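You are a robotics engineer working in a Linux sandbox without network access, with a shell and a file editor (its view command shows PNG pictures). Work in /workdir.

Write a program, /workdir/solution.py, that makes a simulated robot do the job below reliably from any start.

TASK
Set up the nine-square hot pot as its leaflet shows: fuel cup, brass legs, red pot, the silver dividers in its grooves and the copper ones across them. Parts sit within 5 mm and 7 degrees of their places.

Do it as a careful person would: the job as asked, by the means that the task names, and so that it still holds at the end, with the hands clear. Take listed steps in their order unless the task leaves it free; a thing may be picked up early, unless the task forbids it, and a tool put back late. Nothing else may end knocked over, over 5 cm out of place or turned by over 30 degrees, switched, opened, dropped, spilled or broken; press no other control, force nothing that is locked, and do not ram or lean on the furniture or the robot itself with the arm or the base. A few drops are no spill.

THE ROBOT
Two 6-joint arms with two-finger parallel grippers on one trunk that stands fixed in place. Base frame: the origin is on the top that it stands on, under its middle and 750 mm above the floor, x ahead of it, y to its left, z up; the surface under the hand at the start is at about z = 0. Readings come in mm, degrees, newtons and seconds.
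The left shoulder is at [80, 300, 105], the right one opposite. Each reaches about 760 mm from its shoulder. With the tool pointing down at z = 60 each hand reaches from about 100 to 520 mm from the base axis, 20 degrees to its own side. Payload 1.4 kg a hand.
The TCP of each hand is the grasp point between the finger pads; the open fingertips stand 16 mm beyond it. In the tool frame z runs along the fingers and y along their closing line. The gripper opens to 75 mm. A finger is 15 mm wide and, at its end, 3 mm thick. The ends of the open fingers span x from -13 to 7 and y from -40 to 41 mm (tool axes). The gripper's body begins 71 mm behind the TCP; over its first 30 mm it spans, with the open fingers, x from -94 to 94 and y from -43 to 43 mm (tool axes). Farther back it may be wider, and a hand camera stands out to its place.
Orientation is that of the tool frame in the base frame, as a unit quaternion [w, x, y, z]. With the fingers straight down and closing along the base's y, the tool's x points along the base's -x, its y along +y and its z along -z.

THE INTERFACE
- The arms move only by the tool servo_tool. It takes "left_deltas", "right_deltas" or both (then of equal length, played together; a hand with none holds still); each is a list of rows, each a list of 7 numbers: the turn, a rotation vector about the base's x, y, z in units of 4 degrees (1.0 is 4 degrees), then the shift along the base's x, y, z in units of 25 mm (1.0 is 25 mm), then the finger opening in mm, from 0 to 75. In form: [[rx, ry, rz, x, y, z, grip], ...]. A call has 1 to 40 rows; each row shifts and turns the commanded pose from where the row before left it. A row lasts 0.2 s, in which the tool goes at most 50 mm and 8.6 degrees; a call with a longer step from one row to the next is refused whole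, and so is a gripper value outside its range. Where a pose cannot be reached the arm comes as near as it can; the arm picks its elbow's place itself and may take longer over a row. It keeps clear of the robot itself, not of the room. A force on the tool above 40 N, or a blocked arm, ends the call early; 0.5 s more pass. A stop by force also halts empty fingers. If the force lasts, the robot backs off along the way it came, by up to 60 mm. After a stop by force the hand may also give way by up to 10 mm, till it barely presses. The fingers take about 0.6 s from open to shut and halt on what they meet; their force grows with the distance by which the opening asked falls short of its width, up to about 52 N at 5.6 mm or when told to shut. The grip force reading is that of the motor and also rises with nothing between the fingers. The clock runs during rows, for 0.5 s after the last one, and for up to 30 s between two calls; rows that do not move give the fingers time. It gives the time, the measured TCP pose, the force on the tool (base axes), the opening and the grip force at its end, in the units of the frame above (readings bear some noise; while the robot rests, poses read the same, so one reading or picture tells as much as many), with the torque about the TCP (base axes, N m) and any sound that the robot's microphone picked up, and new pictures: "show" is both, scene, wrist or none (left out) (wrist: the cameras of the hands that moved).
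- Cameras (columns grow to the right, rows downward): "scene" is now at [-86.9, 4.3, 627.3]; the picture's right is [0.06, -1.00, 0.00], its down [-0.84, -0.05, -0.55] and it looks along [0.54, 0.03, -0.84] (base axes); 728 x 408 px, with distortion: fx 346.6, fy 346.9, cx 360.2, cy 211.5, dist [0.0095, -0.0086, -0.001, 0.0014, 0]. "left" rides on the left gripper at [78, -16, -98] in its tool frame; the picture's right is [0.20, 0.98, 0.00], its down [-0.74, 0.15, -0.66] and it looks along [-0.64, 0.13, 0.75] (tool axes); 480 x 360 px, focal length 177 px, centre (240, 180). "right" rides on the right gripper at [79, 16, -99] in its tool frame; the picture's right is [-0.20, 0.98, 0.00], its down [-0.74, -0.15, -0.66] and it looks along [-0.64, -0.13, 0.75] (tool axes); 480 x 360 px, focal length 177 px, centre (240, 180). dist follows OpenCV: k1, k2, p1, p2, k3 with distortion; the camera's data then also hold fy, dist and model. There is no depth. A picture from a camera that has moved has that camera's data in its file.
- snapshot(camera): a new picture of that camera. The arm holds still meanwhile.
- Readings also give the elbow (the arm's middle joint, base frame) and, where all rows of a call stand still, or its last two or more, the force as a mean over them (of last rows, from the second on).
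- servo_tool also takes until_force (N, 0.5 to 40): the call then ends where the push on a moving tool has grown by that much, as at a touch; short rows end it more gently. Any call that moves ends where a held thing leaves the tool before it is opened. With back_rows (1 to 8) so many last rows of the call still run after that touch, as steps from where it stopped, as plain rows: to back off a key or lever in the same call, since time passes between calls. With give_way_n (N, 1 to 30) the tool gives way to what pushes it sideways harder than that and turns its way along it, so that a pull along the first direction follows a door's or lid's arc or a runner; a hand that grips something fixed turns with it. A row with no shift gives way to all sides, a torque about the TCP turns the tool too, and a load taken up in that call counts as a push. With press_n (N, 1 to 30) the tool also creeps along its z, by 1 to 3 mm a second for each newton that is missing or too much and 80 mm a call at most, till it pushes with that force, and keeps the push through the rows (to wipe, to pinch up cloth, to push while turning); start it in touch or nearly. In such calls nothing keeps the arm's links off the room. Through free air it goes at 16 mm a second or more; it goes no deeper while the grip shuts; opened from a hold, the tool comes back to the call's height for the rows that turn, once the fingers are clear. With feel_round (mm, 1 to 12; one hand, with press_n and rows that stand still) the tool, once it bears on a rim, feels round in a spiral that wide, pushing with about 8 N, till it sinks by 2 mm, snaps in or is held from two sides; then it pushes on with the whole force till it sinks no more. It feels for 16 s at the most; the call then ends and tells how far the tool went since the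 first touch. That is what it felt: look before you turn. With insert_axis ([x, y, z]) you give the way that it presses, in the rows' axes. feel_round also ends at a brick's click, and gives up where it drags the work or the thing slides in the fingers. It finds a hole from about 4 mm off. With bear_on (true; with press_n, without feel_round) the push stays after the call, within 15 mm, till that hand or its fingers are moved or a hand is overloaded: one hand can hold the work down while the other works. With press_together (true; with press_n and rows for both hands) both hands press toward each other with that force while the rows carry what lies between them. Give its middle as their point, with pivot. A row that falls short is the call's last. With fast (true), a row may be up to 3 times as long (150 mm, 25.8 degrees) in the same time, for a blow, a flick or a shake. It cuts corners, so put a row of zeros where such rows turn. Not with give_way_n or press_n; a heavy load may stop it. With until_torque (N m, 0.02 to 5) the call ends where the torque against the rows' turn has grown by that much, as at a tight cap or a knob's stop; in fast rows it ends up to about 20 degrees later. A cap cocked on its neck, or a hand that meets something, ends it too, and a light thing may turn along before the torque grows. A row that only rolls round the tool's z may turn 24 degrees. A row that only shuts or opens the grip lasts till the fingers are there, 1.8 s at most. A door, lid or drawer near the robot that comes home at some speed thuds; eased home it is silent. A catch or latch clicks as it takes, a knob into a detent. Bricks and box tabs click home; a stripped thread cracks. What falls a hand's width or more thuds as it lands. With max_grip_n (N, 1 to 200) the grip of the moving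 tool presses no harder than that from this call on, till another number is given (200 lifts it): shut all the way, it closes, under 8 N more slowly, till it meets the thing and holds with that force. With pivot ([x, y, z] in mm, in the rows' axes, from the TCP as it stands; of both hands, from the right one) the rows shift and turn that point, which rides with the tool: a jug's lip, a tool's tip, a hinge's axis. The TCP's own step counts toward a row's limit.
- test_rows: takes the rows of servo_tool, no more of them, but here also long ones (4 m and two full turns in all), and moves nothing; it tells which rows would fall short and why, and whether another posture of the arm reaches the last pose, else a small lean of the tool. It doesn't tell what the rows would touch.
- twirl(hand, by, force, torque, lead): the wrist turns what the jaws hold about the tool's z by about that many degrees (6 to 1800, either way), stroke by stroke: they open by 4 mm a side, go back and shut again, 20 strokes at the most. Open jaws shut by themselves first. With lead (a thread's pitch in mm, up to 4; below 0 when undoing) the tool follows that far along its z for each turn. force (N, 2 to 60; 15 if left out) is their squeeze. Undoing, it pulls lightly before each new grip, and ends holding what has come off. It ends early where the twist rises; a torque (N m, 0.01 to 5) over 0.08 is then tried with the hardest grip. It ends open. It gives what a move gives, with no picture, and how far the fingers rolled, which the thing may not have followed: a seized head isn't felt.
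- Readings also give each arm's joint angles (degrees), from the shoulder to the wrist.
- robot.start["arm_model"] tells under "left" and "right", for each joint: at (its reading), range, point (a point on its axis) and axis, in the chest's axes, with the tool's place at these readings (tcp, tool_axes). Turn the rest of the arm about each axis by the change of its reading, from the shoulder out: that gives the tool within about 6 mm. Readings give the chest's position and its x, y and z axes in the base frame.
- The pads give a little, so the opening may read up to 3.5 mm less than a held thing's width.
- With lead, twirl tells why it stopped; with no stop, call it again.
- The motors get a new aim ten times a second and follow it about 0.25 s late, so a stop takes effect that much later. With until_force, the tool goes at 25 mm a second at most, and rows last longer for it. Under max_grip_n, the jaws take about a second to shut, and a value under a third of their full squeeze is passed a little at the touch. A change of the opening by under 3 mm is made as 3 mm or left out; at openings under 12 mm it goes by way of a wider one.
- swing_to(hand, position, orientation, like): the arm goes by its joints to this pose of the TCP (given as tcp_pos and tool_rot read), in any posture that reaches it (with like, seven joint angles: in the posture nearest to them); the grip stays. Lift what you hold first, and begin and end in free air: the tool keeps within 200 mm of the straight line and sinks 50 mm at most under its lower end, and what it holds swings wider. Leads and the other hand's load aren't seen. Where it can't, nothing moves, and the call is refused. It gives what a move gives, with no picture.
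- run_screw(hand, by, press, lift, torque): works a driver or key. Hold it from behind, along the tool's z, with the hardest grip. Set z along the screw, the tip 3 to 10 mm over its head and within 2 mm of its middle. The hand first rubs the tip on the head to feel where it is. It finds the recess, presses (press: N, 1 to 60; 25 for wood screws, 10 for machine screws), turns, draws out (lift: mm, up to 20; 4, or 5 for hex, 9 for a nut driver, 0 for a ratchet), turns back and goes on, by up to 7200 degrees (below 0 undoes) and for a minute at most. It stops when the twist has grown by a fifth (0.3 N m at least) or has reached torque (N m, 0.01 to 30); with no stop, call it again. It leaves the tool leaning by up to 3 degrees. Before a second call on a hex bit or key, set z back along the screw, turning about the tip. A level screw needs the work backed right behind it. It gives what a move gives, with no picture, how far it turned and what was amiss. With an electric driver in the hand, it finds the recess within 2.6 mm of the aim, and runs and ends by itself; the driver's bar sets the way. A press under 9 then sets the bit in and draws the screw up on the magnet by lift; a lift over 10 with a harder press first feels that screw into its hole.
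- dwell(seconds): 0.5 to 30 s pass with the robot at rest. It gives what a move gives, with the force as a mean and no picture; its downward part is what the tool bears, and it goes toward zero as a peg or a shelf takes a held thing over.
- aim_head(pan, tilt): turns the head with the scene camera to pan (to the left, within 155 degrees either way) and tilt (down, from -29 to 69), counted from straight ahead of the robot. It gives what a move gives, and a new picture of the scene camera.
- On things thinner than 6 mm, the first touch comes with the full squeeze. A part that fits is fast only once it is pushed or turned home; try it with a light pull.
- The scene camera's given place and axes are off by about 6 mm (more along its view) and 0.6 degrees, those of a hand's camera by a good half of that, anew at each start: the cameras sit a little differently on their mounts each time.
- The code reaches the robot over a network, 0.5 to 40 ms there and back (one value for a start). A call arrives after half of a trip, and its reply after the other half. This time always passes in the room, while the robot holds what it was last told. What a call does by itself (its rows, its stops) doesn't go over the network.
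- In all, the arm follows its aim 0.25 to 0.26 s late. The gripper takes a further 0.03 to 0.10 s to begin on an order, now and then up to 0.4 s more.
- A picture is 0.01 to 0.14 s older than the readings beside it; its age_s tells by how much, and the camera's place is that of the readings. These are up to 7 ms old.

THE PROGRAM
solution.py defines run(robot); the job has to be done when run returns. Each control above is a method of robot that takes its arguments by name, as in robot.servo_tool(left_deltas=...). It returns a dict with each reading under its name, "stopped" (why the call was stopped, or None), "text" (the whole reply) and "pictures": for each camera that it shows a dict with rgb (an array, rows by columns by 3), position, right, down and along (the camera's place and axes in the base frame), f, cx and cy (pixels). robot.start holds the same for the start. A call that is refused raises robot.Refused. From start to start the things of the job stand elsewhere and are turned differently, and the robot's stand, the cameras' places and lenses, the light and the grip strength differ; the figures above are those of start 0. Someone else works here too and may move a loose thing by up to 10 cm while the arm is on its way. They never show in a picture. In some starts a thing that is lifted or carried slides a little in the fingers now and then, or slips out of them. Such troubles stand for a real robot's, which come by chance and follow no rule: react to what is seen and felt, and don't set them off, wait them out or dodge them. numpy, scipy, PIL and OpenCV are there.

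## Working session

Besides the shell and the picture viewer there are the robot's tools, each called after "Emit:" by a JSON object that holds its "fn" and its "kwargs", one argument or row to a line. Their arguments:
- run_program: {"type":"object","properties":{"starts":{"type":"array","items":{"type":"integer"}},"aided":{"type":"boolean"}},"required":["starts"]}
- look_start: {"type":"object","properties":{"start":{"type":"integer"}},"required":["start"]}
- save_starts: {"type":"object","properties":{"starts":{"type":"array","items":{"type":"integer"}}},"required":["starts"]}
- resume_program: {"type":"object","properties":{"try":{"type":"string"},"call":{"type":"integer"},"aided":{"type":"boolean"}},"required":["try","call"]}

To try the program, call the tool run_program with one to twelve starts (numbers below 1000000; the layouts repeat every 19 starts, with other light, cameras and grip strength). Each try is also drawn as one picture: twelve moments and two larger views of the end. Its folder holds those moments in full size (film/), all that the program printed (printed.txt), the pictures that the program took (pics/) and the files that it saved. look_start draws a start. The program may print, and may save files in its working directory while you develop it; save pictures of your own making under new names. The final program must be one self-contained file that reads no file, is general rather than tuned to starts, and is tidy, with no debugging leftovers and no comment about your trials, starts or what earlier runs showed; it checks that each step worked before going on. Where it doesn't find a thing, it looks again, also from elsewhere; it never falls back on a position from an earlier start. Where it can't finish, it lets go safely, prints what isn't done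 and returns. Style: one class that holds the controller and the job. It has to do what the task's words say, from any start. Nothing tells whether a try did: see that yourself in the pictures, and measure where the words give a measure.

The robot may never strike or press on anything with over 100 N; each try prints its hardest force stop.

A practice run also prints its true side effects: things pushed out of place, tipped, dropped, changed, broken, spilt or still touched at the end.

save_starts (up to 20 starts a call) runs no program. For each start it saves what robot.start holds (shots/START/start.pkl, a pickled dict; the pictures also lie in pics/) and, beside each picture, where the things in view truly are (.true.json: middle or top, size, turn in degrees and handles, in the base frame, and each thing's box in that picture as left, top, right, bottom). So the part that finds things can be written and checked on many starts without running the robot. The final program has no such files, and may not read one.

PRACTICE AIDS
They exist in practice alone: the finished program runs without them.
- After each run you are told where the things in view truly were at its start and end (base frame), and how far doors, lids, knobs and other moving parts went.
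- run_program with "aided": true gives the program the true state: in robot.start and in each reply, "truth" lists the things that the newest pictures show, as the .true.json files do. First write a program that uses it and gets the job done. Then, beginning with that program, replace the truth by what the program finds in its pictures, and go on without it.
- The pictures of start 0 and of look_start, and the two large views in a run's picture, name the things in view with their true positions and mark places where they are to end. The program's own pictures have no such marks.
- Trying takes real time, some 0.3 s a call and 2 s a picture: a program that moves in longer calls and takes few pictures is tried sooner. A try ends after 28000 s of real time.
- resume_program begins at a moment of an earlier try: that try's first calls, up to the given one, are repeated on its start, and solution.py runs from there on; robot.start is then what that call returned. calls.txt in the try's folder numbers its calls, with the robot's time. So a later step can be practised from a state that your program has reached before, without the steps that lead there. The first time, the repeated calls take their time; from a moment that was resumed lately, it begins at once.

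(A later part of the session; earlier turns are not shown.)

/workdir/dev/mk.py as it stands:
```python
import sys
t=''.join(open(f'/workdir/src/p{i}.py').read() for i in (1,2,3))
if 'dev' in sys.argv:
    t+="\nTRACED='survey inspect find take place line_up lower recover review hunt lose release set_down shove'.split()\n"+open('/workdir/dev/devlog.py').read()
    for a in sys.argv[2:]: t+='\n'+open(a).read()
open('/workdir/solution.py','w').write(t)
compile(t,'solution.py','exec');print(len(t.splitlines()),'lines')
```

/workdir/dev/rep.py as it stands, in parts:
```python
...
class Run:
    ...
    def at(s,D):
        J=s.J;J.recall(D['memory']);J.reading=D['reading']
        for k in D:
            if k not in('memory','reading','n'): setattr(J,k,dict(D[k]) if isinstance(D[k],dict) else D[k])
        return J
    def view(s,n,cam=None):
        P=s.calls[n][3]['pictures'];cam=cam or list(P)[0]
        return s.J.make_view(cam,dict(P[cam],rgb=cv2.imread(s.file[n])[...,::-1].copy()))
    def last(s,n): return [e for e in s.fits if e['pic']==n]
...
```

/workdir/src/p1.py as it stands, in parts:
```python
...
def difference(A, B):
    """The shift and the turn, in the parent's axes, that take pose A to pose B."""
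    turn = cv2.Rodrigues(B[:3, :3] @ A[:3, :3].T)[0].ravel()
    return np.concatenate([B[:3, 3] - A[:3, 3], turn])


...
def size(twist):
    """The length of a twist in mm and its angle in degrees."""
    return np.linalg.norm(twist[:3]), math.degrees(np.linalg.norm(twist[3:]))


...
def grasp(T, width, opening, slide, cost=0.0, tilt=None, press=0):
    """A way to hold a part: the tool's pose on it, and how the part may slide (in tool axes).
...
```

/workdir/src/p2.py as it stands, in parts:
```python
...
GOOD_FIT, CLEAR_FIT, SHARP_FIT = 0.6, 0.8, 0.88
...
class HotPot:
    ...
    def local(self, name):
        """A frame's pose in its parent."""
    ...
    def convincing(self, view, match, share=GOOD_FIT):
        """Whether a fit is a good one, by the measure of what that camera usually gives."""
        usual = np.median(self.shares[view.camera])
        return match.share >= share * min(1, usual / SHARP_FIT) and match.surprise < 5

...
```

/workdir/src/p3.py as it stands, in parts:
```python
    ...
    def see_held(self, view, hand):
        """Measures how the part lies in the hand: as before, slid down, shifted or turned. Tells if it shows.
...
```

```bash
cd /workdir && cat > dev/t51.py <<'E'
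# replay see_held on logged pictures
import sys,glob,gc,time; sys.path.insert(0,'/workdir/dev')
from rep import *
for d in sys.argv[1:]:
    R=Run(os.path.basename(d));seen=set();n=0;low=0
    for e in R.fits:
        name=e['name']
        if (e['pic'],name) in seen or e['before']['held'].get(e['camera'])!=name: continue
        seen.add((e['pic'],name));E=[f for f in R.last(e['pic']) if f['name']==name]
        J=R.at(e['before']);n+=1
        if any(J.convincing(Record(camera=e['camera']),Record(**f['r']),CLEAR_FIT+.03) for f in E) and all(size(difference(R.at(f['before']).local(name),R.at(f['after']).local(name)))[1]<12 or f['r']['evidence']<max(g['r']['evidence'] for g in E)-2 for f in E): continue
        J=R.at(e['before']);G=J.grasp[e['camera']].pose;low+=1
        try: r=J.see_held(R.view(e['pic']),e['camera'])
        except RuntimeError as x: r=str(x)
        dd=size(difference(G,J.grasp[e['camera']].pose))
        if r is not True or dd[1]>5: print(d,e['pic'],name,[round(f['r']['share'],2) for f in E],r,np.round(dd,1))
    print(d,n,low,flush=True);del R;gc.collect()
E
(python dev/t51.py runs/022_* > /tmp/a1.txt 2>&1 &  python dev/t51.py runs/023_* > /tmp/a2.txt 2>&1; wait); cat /tmp/a1.txt /tmp/a2.txt | cut -c1-170 | head -70
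```

```text
runs/022_start44 34 2
runs/022_start45 33 1
runs/022_start46 32 0
runs/022_start47 38 1
runs/022_start57 36 1
runs/022_start58 40 0
runs/022_start59 33 0
runs/022_start60 31 2
runs/022_start61 33 1
runs/022_start62 38 0
runs/023_start48 35 0
runs/023_start49 34 0
runs/023_start50 292 1
runs/023_start51 35 3
runs/023_start52 34 1
runs/023_start53 37 3
runs/023_start54 32 0
runs/023_start55 32 1
runs/023_start56 32 0
runs/023_start63 34 0
runs/023_start64 32 0
runs/023_start65 32 2
```

```bash
cd /workdir && python dev/mk.py dev && cp -r src bak/src_v7
```

```text
2096 lines
```

Emit:
{"fn": "run_program", "kwargs": {
  "starts": [50,66,67,68,69,70,71,72]
}}

```text
start 50: the program ran to its end; ended at 824 s after 454 calls; force stops 0; side effects: none; picture: runs/024_start50/film.png
truly, at the start (base frame, mm): cast iron stove plate middle [316.0, 29.0, 14.0], turned -107.0 degrees; fuel cup middle [492.0, 123.0, 19.0], turned 88.0 degrees; brass stove leg middle [405.0, -268.0, 54.0], turned -82.0 degrees; brass stove leg middle [392.0, -177.0, 54.0], turned -82.0 degrees; brass stove leg middle [447.0, -262.0, 54.0], turned -82.0 degrees; brass stove leg middle [435.0, -171.0, 54.0], turned -82.0 degrees; red hot pot middle [271.0, 300.0, 32.0], turned -5.0 degrees; silver divider middle [255.0, -242.0, 34.0], turned -82.0 degrees; silver divider middle [290.0, -238.0, 34.0], turned -82.0 degrees; copper divider middle [324.0, -233.0, 34.0], turned -82.0 degrees; copper divider middle [359.0, -228.0, 34.0], turned -82.0 degrees; blue drying rack middle [348.0, -229.0, 11.0], turned -82.0 degrees; end board middle [294.0, -445.0, 24.0], turned -90.0 degrees; square dish middle [387.0, 478.0, 14.0], turned -84.0 degrees; grooved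 side board middle [390.0, -495.0, 29.0], turned -90.0 degrees; grooved side board middle [342.0, -495.0, 29.0], turned -90.0 degrees
truly, at the end (base frame, mm): cast iron stove plate middle [316.0, 29.0, 14.0], turned -107.0 degrees; brass stove leg middle [247.0, -8.0, 58.0], turned -152.0 degrees; brass stove leg middle [279.0, 96.0, 58.0], turned 118.0 degrees; red hot pot middle [314.0, 28.0, 120.0], turned -17.0 degrees; silver divider middle [305.0, -3.0, 118.0], turned -17.0 degrees; silver divider middle [324.0, 59.0, 118.0], turned -17.0 degrees; copper divider middle [346.0, 19.0, 118.0], turned -108.0 degrees; copper divider middle [283.0, 38.0, 118.0], turned -107.0 degrees; end board middle [294.0, -445.0, 24.0], turned -90.0 degrees; small triangular dish middle [257.0, 492.0, 14.0], turned -170.0 degrees; grooved side board middle [342.0, -495.0, 29.0], turned -90.0 degrees; end board middle [294.0, -545.0, 24.0], turned -90.0 degrees; green drying rack middle [342.0, -495.0, 1.0], turned -90.0 degrees; grooved side board middle [390.0, -495.0, 29.0], turned -90.0 degrees; ribbed drain board middle [177.0, -500.0, -1.0], turned -86.0 degrees; square dish middle [387.0, 478.0, 14.0], turned -84.0 degrees
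The hot pot is set up.
cpu 85.805287486 calls 454 t 823.8

start 66: the program ran to its end; ended at 650 s after 374 calls; force stops 0; side effects: none; picture: runs/024_start66/film.png
truly, at the start (base frame, mm): cast iron stove plate middle [237.0, -61.0, 14.0], turned -107.0 degrees; fuel cup middle [432.0, 5.0, 19.0], turned 3.0 degrees; brass stove leg middle [417.0, -359.0, 54.0], turned -84.0 degrees; brass stove leg middle [408.0, -268.0, 54.0], turned -84.0 degrees; brass stove leg middle [460.0, -355.0, 54.0], turned -84.0 degrees; brass stove leg middle [451.0, -264.0, 54.0], turned -84.0 degrees; red hot pot middle [346.0, 195.0, 32.0], turned -1.0 degrees; silver divider middle [268.0, -328.0, 34.0], turned -84.0 degrees; silver divider middle [303.0, -324.0, 34.0], turned -84.0 degrees; copper divider middle [338.0, -321.0, 34.0], turned -84.0 degrees; copper divider middle [373.0, -317.0, 34.0], turned -84.0 degrees; blue drying rack middle [362.0, -318.0, 11.0], turned -84.0 degrees; square dish middle [387.0, 378.0, 14.0], turned -84.0 degrees; small triangular dish middle [497.0, 430.0, 14.0], turned -82.0 degrees; small triangular dish middle [257.0, 392.0, 14.0], turned -170.0 degrees; end board middle [294.0, -545.0, 24.0], turned -90.0 degrees
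truly, at the end (base frame, mm): cast iron stove plate middle [237.0, -61.0, 14.0], turned -107.0 degrees; brass stove leg middle [169.0, -98.0, 58.0], turned -152.0 degrees; brass stove leg middle [200.0, 7.0, 58.0], turned 118.0 degrees; red hot pot middle [238.0, -61.0, 120.0], turned -17.0 degrees; silver divider middle [247.0, -29.0, 118.0], turned 163.0 degrees; silver divider middle [228.0, -92.0, 118.0], turned -17.0 degrees; copper divider middle [269.0, -71.0, 118.0], turned 73.0 degrees; copper divider middle [206.0, -51.0, 118.0], turned -107.0 degrees; end board middle [294.0, -545.0, 24.0], turned -90.0 degrees; small triangular dish middle [257.0, 392.0, 14.0], turned -170.0 degrees; lacquer tray middle [317.0, 565.0, 9.0], turned -90.0 degrees; grooved side board middle [342.0, -595.0, 29.0], turned -90.0 degrees; green drying rack middle [342.0, -595.0, 1.0], turned -90.0 degrees; grooved side board middle [390.0, -595.0, 29.0], turned -90.0 degrees; square dish middle [387.0, 378.0, 14.0], turned -84.0 degrees; end board middle [294.0, -645.0, 24.0], turned -90.0 degrees
The hot pot is set up.
cpu 70.204926511 calls 374 t 649.7

start 67: the program ran to its end; ended at 665 s after 363 calls; force stops 0; side effects: none; picture: runs/024_start67/film.png
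truly, at the start (base frame, mm): cast iron stove plate middle [268.0, 62.0, 14.0], turned -88.0 degrees; fuel cup middle [427.0, 123.0, 19.0], turned -75.0 degrees; brass stove leg middle [337.0, -225.0, 54.0], turned -98.0 degrees; brass stove leg middle [349.0, -134.0, 54.0], turned -98.0 degrees; brass stove leg middle [380.0, -231.0, 54.0], turned -98.0 degrees; brass stove leg middle [392.0, -140.0, 54.0], turned -98.0 degrees; red hot pot middle [276.0, 317.0, 32.0], turned -1.0 degrees; silver divider middle [199.0, -160.0, 34.0], turned -98.0 degrees; silver divider middle [234.0, -165.0, 34.0], turned -98.0 degrees; copper divider middle [269.0, -170.0, 34.0], turned -98.0 degrees; copper divider middle [303.0, -174.0, 34.0], turned -98.0 degrees; blue drying rack middle [293.0, -173.0, 11.0], turned -98.0 degrees; square dish middle [337.0, 478.0, 14.0], turned -84.0 degrees; grooved side board middle [340.0, -495.0, 29.0], turned -90.0 degrees; grooved side board middle [292.0, -495.0, 29.0], turned -90.0 degrees; green drying rack middle [292.0, -495.0, 1.0], turned -90.0 degrees
truly, at the end (base frame, mm): cast iron stove plate middle [268.0, 62.0, 14.0], turned -88.0 degrees; brass stove leg middle [215.0, 5.0, 58.0], turned -134.0 degrees; brass stove leg middle [212.0, 115.0, 58.0], turned 137.0 degrees; red hot pot middle [269.0, 62.0, 120.0], turned 2.0 degrees; silver divider middle [271.0, 29.0, 118.0], turned -178.0 degrees; silver divider middle [268.0, 95.0, 118.0], turned 2.0 degrees; copper divider middle [236.0, 61.0, 118.0], turned -88.0 degrees; copper divider middle [303.0, 63.0, 118.0], turned -88.0 degrees; grooved side board middle [292.0, -495.0, 29.0], turned -90.0 degrees; end board middle [244.0, -445.0, 24.0], turned -90.0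 degrees; grooved side board middle [340.0, -495.0, 29.0], turned -90.0 degrees; end board middle [244.0, -545.0, 24.0], turned -90.0 degrees; small triangular dish middle [207.0, 492.0, 14.0], turned -170.0 degrees; green drying rack middle [292.0, -495.0, 1.0], turned -90.0 degrees; square dish middle [337.0, 478.0, 14.0], turned -84.0 degrees; ribbed drain board middle [127.0, -500.0, -1.0], turned -86.0 degrees
The hot pot is set up.
cpu 78.045797056 calls 363 t 664.7

start 68: the program ran to its end; ended at 775 s after 327 calls; force stops 0; side effects: none; picture: runs/024_start68/film.png
truly, at the start (base frame, mm): cast iron stove plate middle [262.0, 53.0, 14.0], turned 167.0 degrees; fuel cup middle [449.0, 152.0, 19.0], turned -104.0 degrees; brass stove leg middle [433.0, -260.0, 54.0], turned -93.0 degrees; brass stove leg middle [437.0, -169.0, 54.0], turned -93.0 degrees; brass stove leg middle [476.0, -263.0, 54.0], turned -93.0 degrees; brass stove leg middle [480.0, -171.0, 54.0], turned -93.0 degrees; red hot pot middle [327.0, 309.0, 32.0], turned -3.0 degrees; silver divider middle [290.0, -207.0, 34.0], turned -93.0 degrees; silver divider middle [325.0, -209.0, 34.0], turned -93.0 degrees; copper divider middle [360.0, -210.0, 34.0], turned -93.0 degrees; copper divider middle [395.0, -212.0, 34.0], turned -93.0 degrees; blue drying rack middle [384.0, -212.0, 11.0], turned -93.0 degrees; end board middle [294.0, -445.0, 24.0], turned -90.0 degrees; square dish middle [387.0, 478.0, 14.0], turned -84.0 degrees; grooved side board middle [390.0, -495.0, 29.0], turned -90.0 degrees; grooved side board middle [342.0, -495.0, 29.0], turned -90.0 degrees
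truly, at the end (base frame, mm): cast iron stove plate middle [262.0, 53.0, 14.0], turned 167.0 degrees; fuel cup middle [263.0, 53.0, 31.0], turned -97.0 degrees; brass stove leg middle [327.0, 93.0, 58.0], turned 32.0 degrees; brass stove leg middle [197.0, 12.0, 58.0], turned -148.0 degrees; brass stove leg middle [221.0, 118.0, 58.0], turned 122.0 degrees; brass stove leg middle [304.0, -13.0, 58.0], turned -58.0 degrees; red hot pot middle [343.0, 342.0, 46.0], turned -5.0 degrees; silver divider middle [290.0, -207.0, 34.0], turned -93.0 degrees; silver divider middle [325.0, -209.0, 34.0], turned -93.0 degrees; copper divider middle [360.0, -210.0, 34.0], turned -93.0 degrees; copper divider middle [395.0, -212.0, 34.0], turned -93.0 degrees; end board middle [294.0, -445.0, 24.0], turned -90.0 degrees; small triangular dish middle [257.0, 492.0, 14.0], turned -170.0 degrees; grooved side board middle [342.0, -495.0, 29.0], turned -90.0 degrees; end board middle [294.0, -545.0, 24.0], turned -90.0 degrees; green drying rack middle [342.0, -495.0, 1.0], turned -90.0 degrees
   #193 STOPPED stopped in row 12 (left hand): the held thing left the tool; the commanded pose is now the measured one
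Trouble: the left arm stopped short: stopped in row 12 (left hand): the held thing left the tool; the commanded pose is now the measured one.
Trouble: the pot is not where it was.
Trouble: the pot is not where it was.
Trouble: the pot is not where it was.
Trouble: the pot is not where it was.
Trouble: the pot is not where it was.
Trouble: the pot is not where it was.
!! found pot at [338. 345.  44.] tilt 8 true None tilt None  cpu 76
Trouble: the pot is not where it was.
Trouble: the pot is not where it was.
Trouble: the pot is not where it was.
Trouble: the pot is not where it was.
Trouble: the pot is not where it was.
Trouble: the pot is not where it was.
Trouble: the pot is not where it was.
Trouble: the pot is not where it was.
Trouble: the pot is not where it was.
Trouble: the pot is not where it was.
Trouble: the pot is not where it was.
Trouble: the pot is not where it was.
Trouble: the pot is not where it was.
Not in place: pot, silver 1, silver 2, copper 1, copper 2
cpu 208.169609695 calls 327 t 774.9

start 69: the program ran to its end; ended at 695 s after 379 calls; force stops 0; side effects: none; picture: runs/024_start69/film.png
truly, at the start (base frame, mm): cast iron stove plate middle [316.0, 29.0, 14.0], turned -107.0 degrees; fuel cup middle [492.0, 123.0, 19.0], turned 88.0 degrees; brass stove leg middle [405.0, -268.0, 54.0], turned -82.0 degrees; brass stove leg middle [392.0, -177.0, 54.0], turned -82.0 degrees; brass stove leg middle [447.0, -262.0, 54.0], turned -82.0 degrees; brass stove leg middle [435.0, -171.0, 54.0], turned -82.0 degrees; red hot pot middle [271.0, 300.0, 32.0], turned -5.0 degrees; silver divider middle [255.0, -242.0, 34.0], turned -82.0 degrees; silver divider middle [290.0, -238.0, 34.0], turned -82.0 degrees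; copper divider middle [324.0, -233.0, 34.0], turned -82.0 degrees; copper divider middle [359.0, -228.0, 34.0], turned -82.0 degrees; blue drying rack middle [348.0, -229.0, 11.0], turned -82.0 degrees; end board middle [294.0, -445.0, 24.0], turned -90.0 degrees; square dish middle [387.0, 478.0, 14.0], turned -84.0 degrees; grooved side board middle [390.0, -495.0, 29.0], turned -90.0 degrees; grooved side board middle [342.0, -495.0, 29.0], turned -90.0 degrees
truly, at the end (base frame, mm): cast iron stove plate middle [316.0, 29.0, 14.0], turned -107.0 degrees; brass stove leg middle [247.0, -7.0, 58.0], turned -152.0 degrees; brass stove leg middle [279.0, 97.0, 58.0], turned 118.0 degrees; red hot pot middle [315.0, 30.0, 120.0], turned -17.0 degrees; silver divider middle [305.0, -1.0, 118.0], turned -17.0 degrees; silver divider middle [325.0, 62.0, 118.0], turned -17.0 degrees; copper divider middle [347.0, 20.0, 118.0], turned -108.0 degrees; copper divider middle [284.0, 41.0, 118.0], turned -108.0 degrees; end board middle [294.0, -445.0, 24.0], turned -90.0 degrees; small triangular dish middle [257.0, 492.0, 14.0], turned -170.0 degrees; grooved side board middle [342.0, -495.0, 29.0], turned -90.0 degrees; end board middle [294.0, -545.0, 24.0], turned -90.0 degrees; green drying rack middle [342.0, -495.0, 1.0], turned -90.0 degrees; grooved side board middle [390.0, -495.0, 29.0], turned -90.0 degrees; ribbed drain board middle [177.0, -500.0, -1.0], turned -86.0 degrees; square dish middle [387.0, 478.0, 14.0], turned -84.0 degrees
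The hot pot is set up.
cpu 93.570021621 calls 379 t 695.4

start 70: the program ran to its end; ended at 3469 s after 679 calls; force stops 1, the hardest at 43 N; side effects: tp side0 tipped; tp side0 was pushed out of place; picture: runs/024_start70/film.png
truly, at the start (base frame, mm): cast iron stove plate middle [339.0, -68.0, 14.0], turned -89.0 degrees; fuel cup middle [497.0, 65.0, 19.0], turned 90.0 degrees; brass stove leg middle [366.0, -367.0, 54.0], turned -99.0 degrees; brass stove leg middle [381.0, -276.0, 54.0], turned -99.0 degrees; brass stove leg middle [408.0, -374.0, 54.0], turned -99.0 degrees; brass stove leg middle [423.0, -283.0, 54.0], turned -99.0 degrees; red hot pot middle [373.0, 208.0, 32.0], turned -5.0 degrees; silver divider middle [230.0, -297.0, 34.0], turned -99.0 degrees; silver divider middle [265.0, -303.0, 34.0], turned -99.0 degrees; copper divider middle [299.0, -309.0, 34.0], turned -99.0 degrees; copper divider middle [334.0, -315.0, 34.0], turned -99.0 degrees; square dish middle [387.0, 378.0, 14.0], turned -84.0 degrees; blue drying rack middle [323.0, -313.0, 11.0], turned -99.0 degrees; small triangular dish middle [497.0, 430.0, 14.0], turned -82.0 degrees; small triangular dish middle [257.0, 392.0, 14.0], turned -170.0 degrees; end board middle [294.0, -545.0, 24.0], turned -90.0 degrees
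truly, at the end (base frame, mm): cast iron stove plate middle [339.0, -68.0, 14.0], turned -89.0 degrees; brass stove leg middle [283.0, -14.0, 58.0], turned 136.0 degrees; brass stove leg middle [285.0, -124.0, 58.0], turned -134.0 degrees; red hot pot middle [341.0, -68.0, 120.0], turned -108.0 degrees; silver divider middle [310.0, -56.0, 118.0], turned -108.0 degrees; silver divider middle [373.0, -76.0, 118.0], turned -107.0 degrees; copper divider middle [352.0, -35.0, 118.0], turned -18.0 degrees; copper divider middle [233.0, 121.0, 2.0], turned 166.0 degrees; small triangular dish middle [257.0, 392.0, 14.0], turned -170.0 degrees; end board middle [323.0, -559.0, 24.0], turned -100.0 degrees; lacquer tray middle [317.0, 565.0, 9.0], turned -90.0 degrees; grooved side board middle [398.0, -514.0, 26.0], turned -101.0 degrees; square dish middle [387.0, 378.0, 14.0], turned -84.0 degrees; ribbed drain board middle [177.0, -600.0, -1.0], turned -86.0 degrees; end board middle [307.0, -650.0, 24.0], turned -100.0 degrees; green drying rack middle [363.0, -608.0, 1.0], turned -100.0 degrees
hort: out of reach.
Trouble: the copper 2 is not where it was.
Trouble: the right arm stopped short: out of reach.
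Trouble: a part has slipped out.
!! found copper 2 at [ 305. -481.   -5.] tilt 79 true None tilt None  cpu 72
   #376 STOPPED stopped in row 8 (right hand): the force on the tool passed its limit at 43 N (the readings are from after the stop); the commanded pose is now the measured one
Trouble: the right arm stopped short: stopped in row 8 (right hand): the force on the tool passed its limit at 43 N (the readings are from after the stop); the commanded pose is now the measured one.
!! found copper 2 at [ 285. -482.   -3.] tilt 83 true None tilt None  cpu 103
Trouble: the copper 1 is not between the fingers.
!! found copper 1 at [ 231. -461.    1.] tilt 80 true None tilt None  cpu 72
Trouble: no hand can bring the copper to its place.
!! found copper 2 at [ 269. -433.  -13.] tilt 60 true None tilt None  cpu 180
Trouble: no hand can bring the copper to its place.
!! found copper 2 at [ 270. -434.  -14.] tilt 60 true None tilt None  cpu 141
Trouble: no hand can bring the copper to its place.
!! found copper 2 at [ 269. -433.  -12.] tilt 61 true None tilt None  cpu 188
!! found copper 2 at [ 296. -482.   -3.] tilt 85 true None tilt None  cpu 71
Trouble: the copper 2 is not where it was.
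!! found copper 2 at [ 298. -482.   -4.] tilt 84 true None tilt None  cpu 147
Trouble: no hand can bring the copper to its place.
!! found copper 2 at [ 291. -432.  -13.] tilt 64 true None tilt None  cpu 210
Trouble: no hand can bring the copper to its place.
!! found copper 2 at [ 290. -435.  -16.] tilt 52 true None tilt None  cpu 114
Trouble: the right arm stopped short: held back.
Trouble: the right arm stopped short: held back.
!! found copper 2 at [ 291. -434.  -16.] tilt 54 true None tilt None  cpu 117
Trouble: no hand can bring the copper to its place.
!! found copper 2 at [ 287. -435.  -17.] tilt 54 true None tilt None  cpu 130
Trouble: no hand can bring the copper to its place.
!! found copper 2 at [ 292. -434.  -15.] tilt 55 true None tilt None  cpu 132
Trouble: no hand can bring the copper to its place.
!! found copper 2 at [ 290. -433.  -13.] tilt 60 true None tilt None  cpu 229
Trouble: the right arm stopped short: held back.
Trouble: the right arm stopped short: held back.
!! found copper 2 at [ 301. -481.   -2.] tilt 82 true None tilt None  cpu 135
Trouble: the copper 2 is not where it was.
Not in place: copper 2
cpu 2539.05461113 calls 679 t 3469.4

start 71: the program ran to its end; ended at 657 s after 356 calls; force stops 0; side effects: none; picture: runs/024_start71/film.png
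truly, at the start (base frame, mm): cast iron stove plate middle [226.0, 35.0, 14.0], turned -160.0 degrees; fuel cup middle [472.0, 119.0, 19.0], turned 60.0 degrees; brass stove leg middle [348.0, -284.0, 54.0], turned -99.0 degrees; brass stove leg middle [362.0, -193.0, 54.0], turned -99.0 degrees; brass stove leg middle [390.0, -290.0, 54.0], turned -99.0 degrees; brass stove leg middle [405.0, -200.0, 54.0], turned -99.0 degrees; red hot pot middle [344.0, 296.0, 32.0], turned 1.0 degrees; silver divider middle [212.0, -215.0, 34.0], turned -99.0 degrees; silver divider middle [246.0, -221.0, 34.0], turned -99.0 degrees; copper divider middle [281.0, -226.0, 34.0], turned -99.0 degrees; copper divider middle [316.0, -232.0, 34.0], turned -99.0 degrees; blue drying rack middle [305.0, -230.0, 11.0], turned -99.0 degrees; end board middle [294.0, -445.0, 24.0], turned -90.0 degrees; square dish middle [387.0, 478.0, 14.0], turned -84.0 degrees; grooved side board middle [390.0, -495.0, 29.0], turned -90.0 degrees; grooved side board middle [342.0, -495.0, 29.0], turned -90.0 degrees
truly, at the end (base frame, mm): cast iron stove plate middle [226.0, 35.0, 14.0], turned -160.0 degrees; brass stove leg middle [259.0, 105.0, 58.0], turned 65.0 degrees; brass stove leg middle [193.0, -35.0, 58.0], turned -116.0 degrees; brass stove leg middle [156.0, 68.0, 58.0], turned 154.0 degrees; red hot pot middle [226.0, 37.0, 120.0], turned -71.0 degrees; silver divider middle [195.0, 27.0, 118.0], turned -71.0 degrees; silver divider middle [257.0, 49.0, 118.0], turned -71.0 degrees; copper divider middle [237.0, 7.0, 118.0], turned -161.0 degrees; copper divider middle [216.0, 69.0, 118.0], turned -161.0 degrees; end board middle [294.0, -445.0, 24.0], turned -90.0 degrees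; small triangular dish middle [257.0, 492.0, 14.0], turned -170.0 degrees; grooved side board middle [342.0, -495.0, 29.0], turned -90.0 degrees; end board middle [294.0, -545.0, 24.0], turned -90.0 degrees; green drying rack middle [342.0, -495.0, 1.0], turned -90.0 degrees; grooved side board middle [390.0, -495.0, 29.0], turned -90.0 degrees; ribbed drain board middle [177.0, -500.0, -1.0], turned -86.0 degrees
The hot pot is set up.
cpu 70.950431059 calls 356 t 656.8

start 72: the program ran to its end; ended at 750 s after 429 calls; force stops 0; side effects: none; picture: runs/024_start72/film.png
truly, at the start (base frame, mm): cast iron stove plate middle [298.0, -29.0, 14.0], turned -103.0 degrees; fuel cup middle [483.0, 30.0, 19.0], turned 163.0 degrees; brass stove leg middle [426.0, -341.0, 54.0], turned -90.0 degrees; brass stove leg middle [426.0, -249.0, 54.0], turned -90.0 degrees; brass stove leg middle [469.0, -341.0, 54.0], turned -90.0 degrees; brass stove leg middle [469.0, -249.0, 54.0], turned -90.0 degrees; red hot pot middle [330.0, 259.0, 32.0], turned -5.0 degrees; silver divider middle [281.0, -295.0, 34.0], turned -90.0 degrees; silver divider middle [316.0, -295.0, 34.0], turned -90.0 degrees; copper divider middle [351.0, -295.0, 34.0], turned -90.0 degrees; copper divider middle [386.0, -295.0, 34.0], turned -90.0 degrees; blue drying rack middle [375.0, -295.0, 11.0], turned -90.0 degrees; square dish middle [387.0, 428.0, 14.0], turned -84.0 degrees; small triangular dish middle [497.0, 480.0, 14.0], turned -82.0 degrees; small triangular dish middle [257.0, 442.0, 14.0], turned -170.0 degrees; end board middle [294.0, -495.0, 24.0], turned -90.0 degrees
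truly, at the end (base frame, mm): cast iron stove plate middle [298.0, -29.0, 14.0], turned -103.0 degrees; brass stove leg middle [257.0, 37.0, 58.0], turned 122.0 degrees; brass stove leg middle [232.0, -70.0, 58.0], turned -148.0 degrees; red hot pot middle [298.0, -28.0, 120.0], turned -13.0 degrees; silver divider middle [307.0, 4.0, 118.0], turned -13.0 degrees; silver divider middle [292.0, -60.0, 118.0], turned 167.0 degrees; copper divider middle [267.0, -21.0, 118.0], turned 77.0 degrees; copper divider middle [331.0, -36.0, 118.0], turned -103.0 degrees; end board middle [294.0, -495.0, 24.0], turned -90.0 degrees; small triangular dish middle [257.0, 442.0, 14.0], turned -170.0 degrees; grooved side board middle [342.0, -545.0, 29.0], turned -90.0 degrees; end board middle [294.0, -595.0, 24.0], turned -90.0 degrees; green drying rack middle [342.0, -545.0, 1.0], turned -90.0 degrees; grooved side board middle [390.0, -545.0, 29.0], turned -90.0 degrees; ribbed drain board middle [177.0, -550.0, -1.0], turned -86.0 degrees; square dish middle [387.0, 428.0, 14.0], turned -84.0 degrees
   #48 STOPPED stopped in row 6 (left hand): the held thing left the tool; the commanded pose is now the measured one
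Trouble: the left arm stopped short: stopped in row 6 (left hand): the held thing left the tool; the commanded pose is now the measured one.
The hot pot is set up.
cpu 85.409444109 calls 429 t 749.9
```

```bash
cd /workdir && cat runs/024_start68/trace.txt | sed -n '/take <pot/,$p' | cut -c1-150 | head -150
```

```text
#180 t=343 take <pot left>
     #182 l pot       share 0.86 surprise 1.26 evidence 56.14 moved [ 0.2  0.1 -0. ] [ 0. -0. -0.]
     #182 l pot       share 0.85 surprise 0.80 evidence 57.98 moved [1.1 0.  0. ] [-0.  -0.  -0.4]
     #182 l pot       share 0.86 surprise 3.66 evidence 55.23 moved [ 0.5  0.5 -0. ] [ -0.   -0.  -14.2]
     #182 l pot       share 0.84 surprise 3.46 evidence 55.56 moved [ 1.4 -0.4  0. ] [ 0.   0.  13.4]
     #185 l pot       share 0.84 surprise 2.17 evidence 52.35 moved [-0.   0.1 -0. ] [ 0. -0.  0.]
     #185 l pot       share 0.84 surprise 1.40 evidence 54.35 moved [ 0.5  1.  -0. ] [ 0.  -0.  -0.1]
     #185 l pot       share 0.84 surprise 3.74 evidence 51.95 moved [-0.   1.3 -0. ] [  0.   -0.  -13.9]
     #185 l pot       share 0.85 surprise 3.73 evidence 52.08 moved [ 1.   0.5 -0. ] [-0.   0.  13.8]
     #192 l pot       share 0.86 surprise 0.48 evidence 47.61 moved [ 1.8 -0.  -0.5] [-0.  -0.   0.1]
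     #192 l pot       share 0.86 surprise 0.17 evidence 47.35 moved [ 1.8 -0.  -0.5] [-0.  -0.   0.1]
     #192 l pot       share 0.86 surprise 0.48 evidence 47.53 moved [ 1.8 -0.  -0.5] [-0.  -0.   0.1]
     #192 l pot       share 0.87 surprise 1.70 evidence 46.92 moved [ 2.  -0.1  5.4] [-0.1 -0.   0. ]
     #192 l pot       share 0.86 surprise 3.55 evidence 44.44 moved [ 2.2 -0.2 11.3] [-0.1 -0.1 -0. ]
     #192 l pot       share 0.83 surprise 5.42 evidence 40.83 moved [ 2.4 -0.2 17.2] [-0.1 -0.1 -0.1]
     #192 l pot       share 0.82 surprise 7.29 evidence 35.42 moved [ 2.6 -0.3 23. ] [-0.2 -0.1 -0.2]
#192 t=360 place <pot left>
   #193 STOPPED stopped in row 12 (left hand): the held thing left the tool; the commanded pose is now the measured one
#193 ! place: the left arm stopped short: stopped in row 12 (left hand): the held thing left the tool; the commanded pose is now the measured one
#193 t=364 recover
#194 t=368 lose pot
#194 t=368 review
     #196 s plate     share 0.84 surprise 0.34 evidence 30.32 moved [ 0.  0. -0.] [-0.  0.  0.]
     #196 s rack      share 0.85 surprise 0.24 evidence 112.47 moved [-0.1  0.   0. ] [ 0. -0. -0.]
     #196 s pot       share 0.62 surprise 0.37 evidence 17.20 moved [1.3 2.2 0. ] [ 0. -0. -2.]
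#196 t=371 find []
#197 t=371 take <pot left>
     #199 l pot       share 0.33 surprise 1.37 evidence -17.64 moved [-0.4 -0.4  0. ] [-0.  -0.   0.2]
     #199 l pot       share 0.43 surprise 4.16 evidence 1.74 moved [ 23.9 -14.7   0. ] [ 0.  -0.  -8.3]
     #199 l pot       share 0.46 surprise 4.47 evidence 1.18 moved [20.6 -4.9  0. ] [-0.  -0.  12.2]
     #199 l pot       share 0.40 surprise 3.23 evidence 1.75 moved [20.7 -8.1  0. ] [-0.  -0.   0.6]
#199 t=377 lose pot
#199 ! take: the pot is not where it was
#199 t=377 recover
#200 t=381 review
     #202 s plate     share 0.82 surprise 0.25 evidence 30.32 moved [ 0.  0. -0.] [-0.  0.  0.]
     #202 s rack      share 0.85 surprise 0.18 evidence 111.32 moved [-0.1  0.   0. ] [ 0. -0. -0.]
     #202 s pot       share 0.59 surprise 0.69 evidence 14.61 moved [3.6 6.5 0. ] [-0.  -0.  -3.9]
#202 t=384 find []
#203 t=384 take <pot left>
     #205 l pot       share 0.28 surprise 2.65 evidence -26.36 moved [0.6 0.2 0. ] [-0.  -0.   0.1]
     #205 l pot       share 0.35 surprise 3.14 evidence -15.62 moved [-11.2 -20.5  -0. ] [ 0.  -0.  -1.5]
     #205 l pot       share 0.33 surprise 3.14 evidence -13.54 moved [-11.4 -18.4  -0. ] [ 0. -0. -2.]
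     #205 l pot       share 0.46 surprise 6.03 evidence -5.59 moved [30.  32.2  0. ] [-0.   0.   2.9]
#205 t=391 lose pot
#205 ! take: the pot is not where it was
#205 t=391 recover
#206 t=395 review
     #208 s plate     share 0.84 surprise 0.26 evidence 30.97 moved [ 0.  0. -0.] [0. 0. 0.]
     #208 s rack      share 0.85 surprise 0.16 evidence 112.75 moved [-0.  0.  0.] [ 0. -0. -0.]
     #208 s pot       share 0.69 surprise 0.85 evidence 17.63 moved [2.8 6.2 0. ] [ 0.  -0.  -4.9]
#208 t=398 find []
#209 t=398 take <pot left>
     #211 l pot       share 0.42 surprise 5.21 evidence -8.39 moved [ 0.1 -0.9  0.1] [-0.  -0.  -0.1]
     #211 l pot       share 0.50 surprise 2.45 evidence 5.21 moved [ -0.2 -14.4   0. ] [ 0.  -0.  -4.6]
     #211 l pot       share 0.34 surprise 3.00 evidence -10.45 moved [  7.1 -11.3  -0. ] [-0.  -0.   7.8]
     #211 l pot       share 0.47 surprise 3.29 evidence 2.14 moved [  1.9 -18.9  -0. ] [-0.  -0.   7.6]
#211 t=406 lose pot
#211 ! take: the pot is not where it was
#211 t=406 recover
#212 t=410 review
     #214 s plate     share 0.86 surprise 0.30 evidence 31.55 moved [ 0.  0. -0.] [-0.  0.  0.]
     #214 s rack      share 0.86 surprise 0.18 evidence 113.85 moved [-0.  0.  0.] [ 0. -0. -0.]
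     #214 s pot       share 0.64 surprise 0.96 evidence 16.40 moved [3.2 6.6 0. ] [ 0.  -0.  -5.6]
#214 t=414 find []
#215 t=414 take <pot left>
     #217 l pot       share 0.33 surprise 3.76 evidence -21.47 moved [ 0.2 -0.8  0. ] [-0.  -0.  -0.1]
     #217 l pot       share 0.37 surprise 4.26 evidence -7.51 moved [26.1  8.6  0. ] [ 0.  -0.  -4.7]
     #217 l pot       share 0.38 surprise 2.64 evidence -12.26 moved [ -8.8 -12.3  -0. ] [ 0.   0.  -6.9]
     #217 l pot       share 0.42 surprise 3.89 evidence -3.20 moved [21.3  8.8  0. ] [ 0.  0. -1.]
#217 t=423 lose pot
#217 ! take: the pot is not where it was
#217 t=423 recover
#218 t=427 review
     #220 s plate     share 0.79 surprise 0.12 evidence 28.35 moved [ 0. -0. -0.] [0. 0. 0.]
     #220 s rack      share 0.84 surprise 0.17 evidence 111.76 moved [-0.  0.  0.] [ 0. -0. -0.]
     #220 s pot       share 0.63 surprise 0.47 evidence 15.82 moved [3.2 4.7 0. ] [ 0.  -0.  -2.5]
#220 t=432 find []
#221 t=432 take <pot left>
     #223 l pot       share 0.31 surprise 3.83 evidence -21.16 moved [-0.6 -1.   0.1] [-0.  -0.  -0.1]
     #223 l pot       share 0.41 surprise 4.35 evidence -5.09 moved [21.7 12.9  0. ] [ 0.  -0.  -5.4]
     #223 l pot       share 0.34 surprise 3.26 evidence -11.07 moved [ -7.5 -14.4  -0. ] [ 0.   0.  -9.4]
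     #223 l pot       share 0.44 surprise 4.11 evidence -1.62 moved [19.7 11.5  0. ] [-0.  -0.   0.2]
#223 t=439 lose pot
#223 ! take: the pot is not where it was
#223 t=439 recover
#224 t=443 review
     #226 s plate     share 0.86 surprise 0.14 evidence 30.49 moved [ 0. -0. -0.] [0. 0. 0.]
     #226 s rack      share 0.86 surprise 0.16 evidence 112.10 moved [-0.  0.  0.] [ 0. -0. -0.]
     #226 s pot       share 0.61 surprise 0.46 evidence 14.38 moved [1.9 3.8 0. ] [ 0.  -0.  -2.2]
#226 t=447 find []
#227 t=447 take <pot left>
     #229 l pot       share 0.35 surprise 1.43 evidence -16.16 moved [ 0.  -0.1 -0. ] [ 0.   0.  -0.4]
     #229 l pot       share 0.37 surprise 4.13 evidence -3.12 moved [21.8 -2.2  0. ] [ 0.  -0.  -5.7]
     #229 l pot       share 0.36 surprise 4.52 evidence -7.81 moved [22.5 -1.7  0. ] [  0.    0.  -12.2]
     #229 l pot       share 0.42 surprise 3.65 evidence 1.12 moved [21.5  1.7  0. ] [-0.  -0.   0.2]
#229 t=453 lose pot
#229 ! take: the pot is not where it was
#229 t=453 recover
#230 t=457 review
     #232 s plate     share 0.83 surprise 0.33 evidence 30.25 moved [ 0.  0. -0.] [-0.  0.  0.]
     #232 s rack      share 0.85 surprise 0.14 evidence 111.57 moved [-0.  0.  0.] [ 0. -0. -0.]
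     #232 s pot       share 0.58 surprise 0.66 evidence 14.74 moved [2.9 3.9 0. ] [ 0.  -0.  -3.7]
#232 t=459 hunt pot
     guess [353. 360.  29.] [0.03, 0.02, 1.0]
     #235 l plate     share 0.00 surprise 0.00 evidence 0.00 moved [0. 0. 0.] [0. 0. 0.]
     #235 l pot       share 0.00 surprise 0.00 evidence 0.00 moved [0. 0. 0.] [0. 0. 0.]
     #235 l cup       share 0.00 surprise 0.00 evidence 0.00 moved [0. 0. 0.] [0. 0. 0.]
     #235 l rack      share 0.00 surprise 0.00 evidence 0.00 moved [0. 0. 0.] [0. 0. 0.]
     #235 l silver 1  share 0.00 surprise 0.00 evidence 0.00 moved [0. 0. 0.] [0. 0. 0.]
     #235 l silver 2  share 0.00 surprise 0.00 evidence 0.00 moved [0. 0. 0.] [0. 0. 0.]
     #235 l copper 1  share 0.00 surprise 0.00 evidence 0.00 moved [0. 0. 0.] [0. 0. 0.]
     #235 l copper 2  share 0.00 surprise 0.00 evidence 0.00 moved [0. 0. 0.] [0. 0. 0.]
     guess [347. 351.  33.] [-0.04, -0.13, 0.99]
     #235 l pot       share 0.74 surprise 5.87 evidence 32.46 moved [-2.3 -2.9  5.5] [-1.5  0.7 -0.7]
     #237 l plate     share 0.00 surprise 0.00 evidence 0.00 moved [0. 0. 0.] [0. 0. 0.]
     #237 l pot       share 0.00 surprise 0.00 evidence 0.00 moved [0. 0. 0.] [0. 0. 0.]
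     #237 l cup       share 0.00 surprise 0.00 evidence 0.00 moved [0. 0. 0.] [0. 0. 0.]
     #237 l rack      share 0.00 surprise 0.00 evidence 0.00 moved [0. 0. 0.] [0. 0. 0.]
     #237 l silver 1  share 0.00 surprise 0.00 evidence 0.00 moved [0. 0. 0.] [0. 0. 0.]
     #237 l silver 2  share 0.00 surprise 0.00 evidence 0.00 moved [0. 0. 0.] [0. 0. 0.]
     #237 l copper 1  share 0.00 surprise 0.00 evidence 0.00 moved [0. 0. 0.] [0. 0. 0.]
     #237 l copper 2  share 0.00 surprise 0.00 evidence 0.00 moved [0. 0. 0.] [0. 0. 0.]
     guess [339. 343.  42.] [-0.05, -0.15, 0.99]
     #237 l pot       share 0.87 surprise 2.47 evidence 80.95 moved [-1.3 -0.3  2.5] [ 0.1  1.8 -1. ]
     #239 l plate     share 0.73 surprise 0.54 evidence 21.70 moved [-0.  -0.2  0. ] [-0. -0. -0.]
     #239 l pot       share 0.00 surprise 0.00 evidence 0.00 moved [0. 0. 0.] [0. 0. 0.]
     #239 l cup       share 0.86 surprise 0.94 evidence 6.08 moved [-0.   0.  -0.1] [-0.  0. -0.]
     #239 l rack      share 0.76 surprise 0.58 evidence 5.78 moved [-0.  -0.1  0. ] [ 0.  0. -0.]
     #239 l silver 1  share 0.94 surprise 0.64 evidence 1.42 moved [ 0.1  0.2 -0. ] [ 0.1  1.6 -0.1]
     #239 l silver 2  share 1.00 surprise 0.05 evidence 0.94 moved [ 0.  0. -0.] [-0.  -0.1 -0. ]
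     #239 l copper 1  share 0.76 surprise 0.33 evidence 1.02 moved [-0.1 -0.3  0. ] [-0.  -0.7 -0. ]
     #239 l copper 2  share 0.77 surprise 0.23 evidence 1.15 moved [-0.1 -0.3  0. ] [-0.  -0.2 -0. ]
     guess [339. 343.  42.] [-0.05, -0.14, 0.99]
     #239 l pot       share 0.88 surprise 2.44 evidence 69.61 moved [-1.2  1.6  1.9] [ 0.1  1.8 -0.4]
!! found pot at [338. 345.  44.] tilt 8 true None tilt None  cpu 76
#239 t=523 find []
#241 t=556 shove pot
     #243 l pot       share 0.93 surprise 2.04 evidence 90.88 moved [-0.1  0.1  0.5] [ 0.1  0.1 -0.3]
     #243 l pot       share 0.93 surprise 1.52 evidence 92.29 moved [ 0.  -0.1  0.4] [ 0.1  0.1 -0.6]
     #243 l pot       share 0.93 surprise 3.91 evidence 89.24 moved [-0.   0.2  0. ] [  0.4   2.1 -14.3]
     #243 l pot       share 0.93 surprise 3.64 evidence 90.08 moved [0.1 0.1 0. ] [-0.4 -1.9 13.2]
#245 t=566 lose pot
#248 t=576 review
     #250 s plate     share 0.82 surprise 0.24 evidence 29.62 moved [ 0.  0. -0.] [-0.  0.  0.]
     #250 s rack      share 0.86 surprise 0.13 evidence 113.31 moved [-0.  0.  0.] [ 0. -0. -0.]
     #250 s pot       share 0.64 surprise 0.32 evidence 16.46 moved [1.7 2.4 0. ] [ 0.  -0.  -1.5]
#250 t=582 find []
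#251 t=582 take <pot left>
     #253 l pot       share 0.45 surprise 5.17 evidence -2.89 moved [ 1.  -0.6  0.1] [-0.  -0.  -0.3]
```

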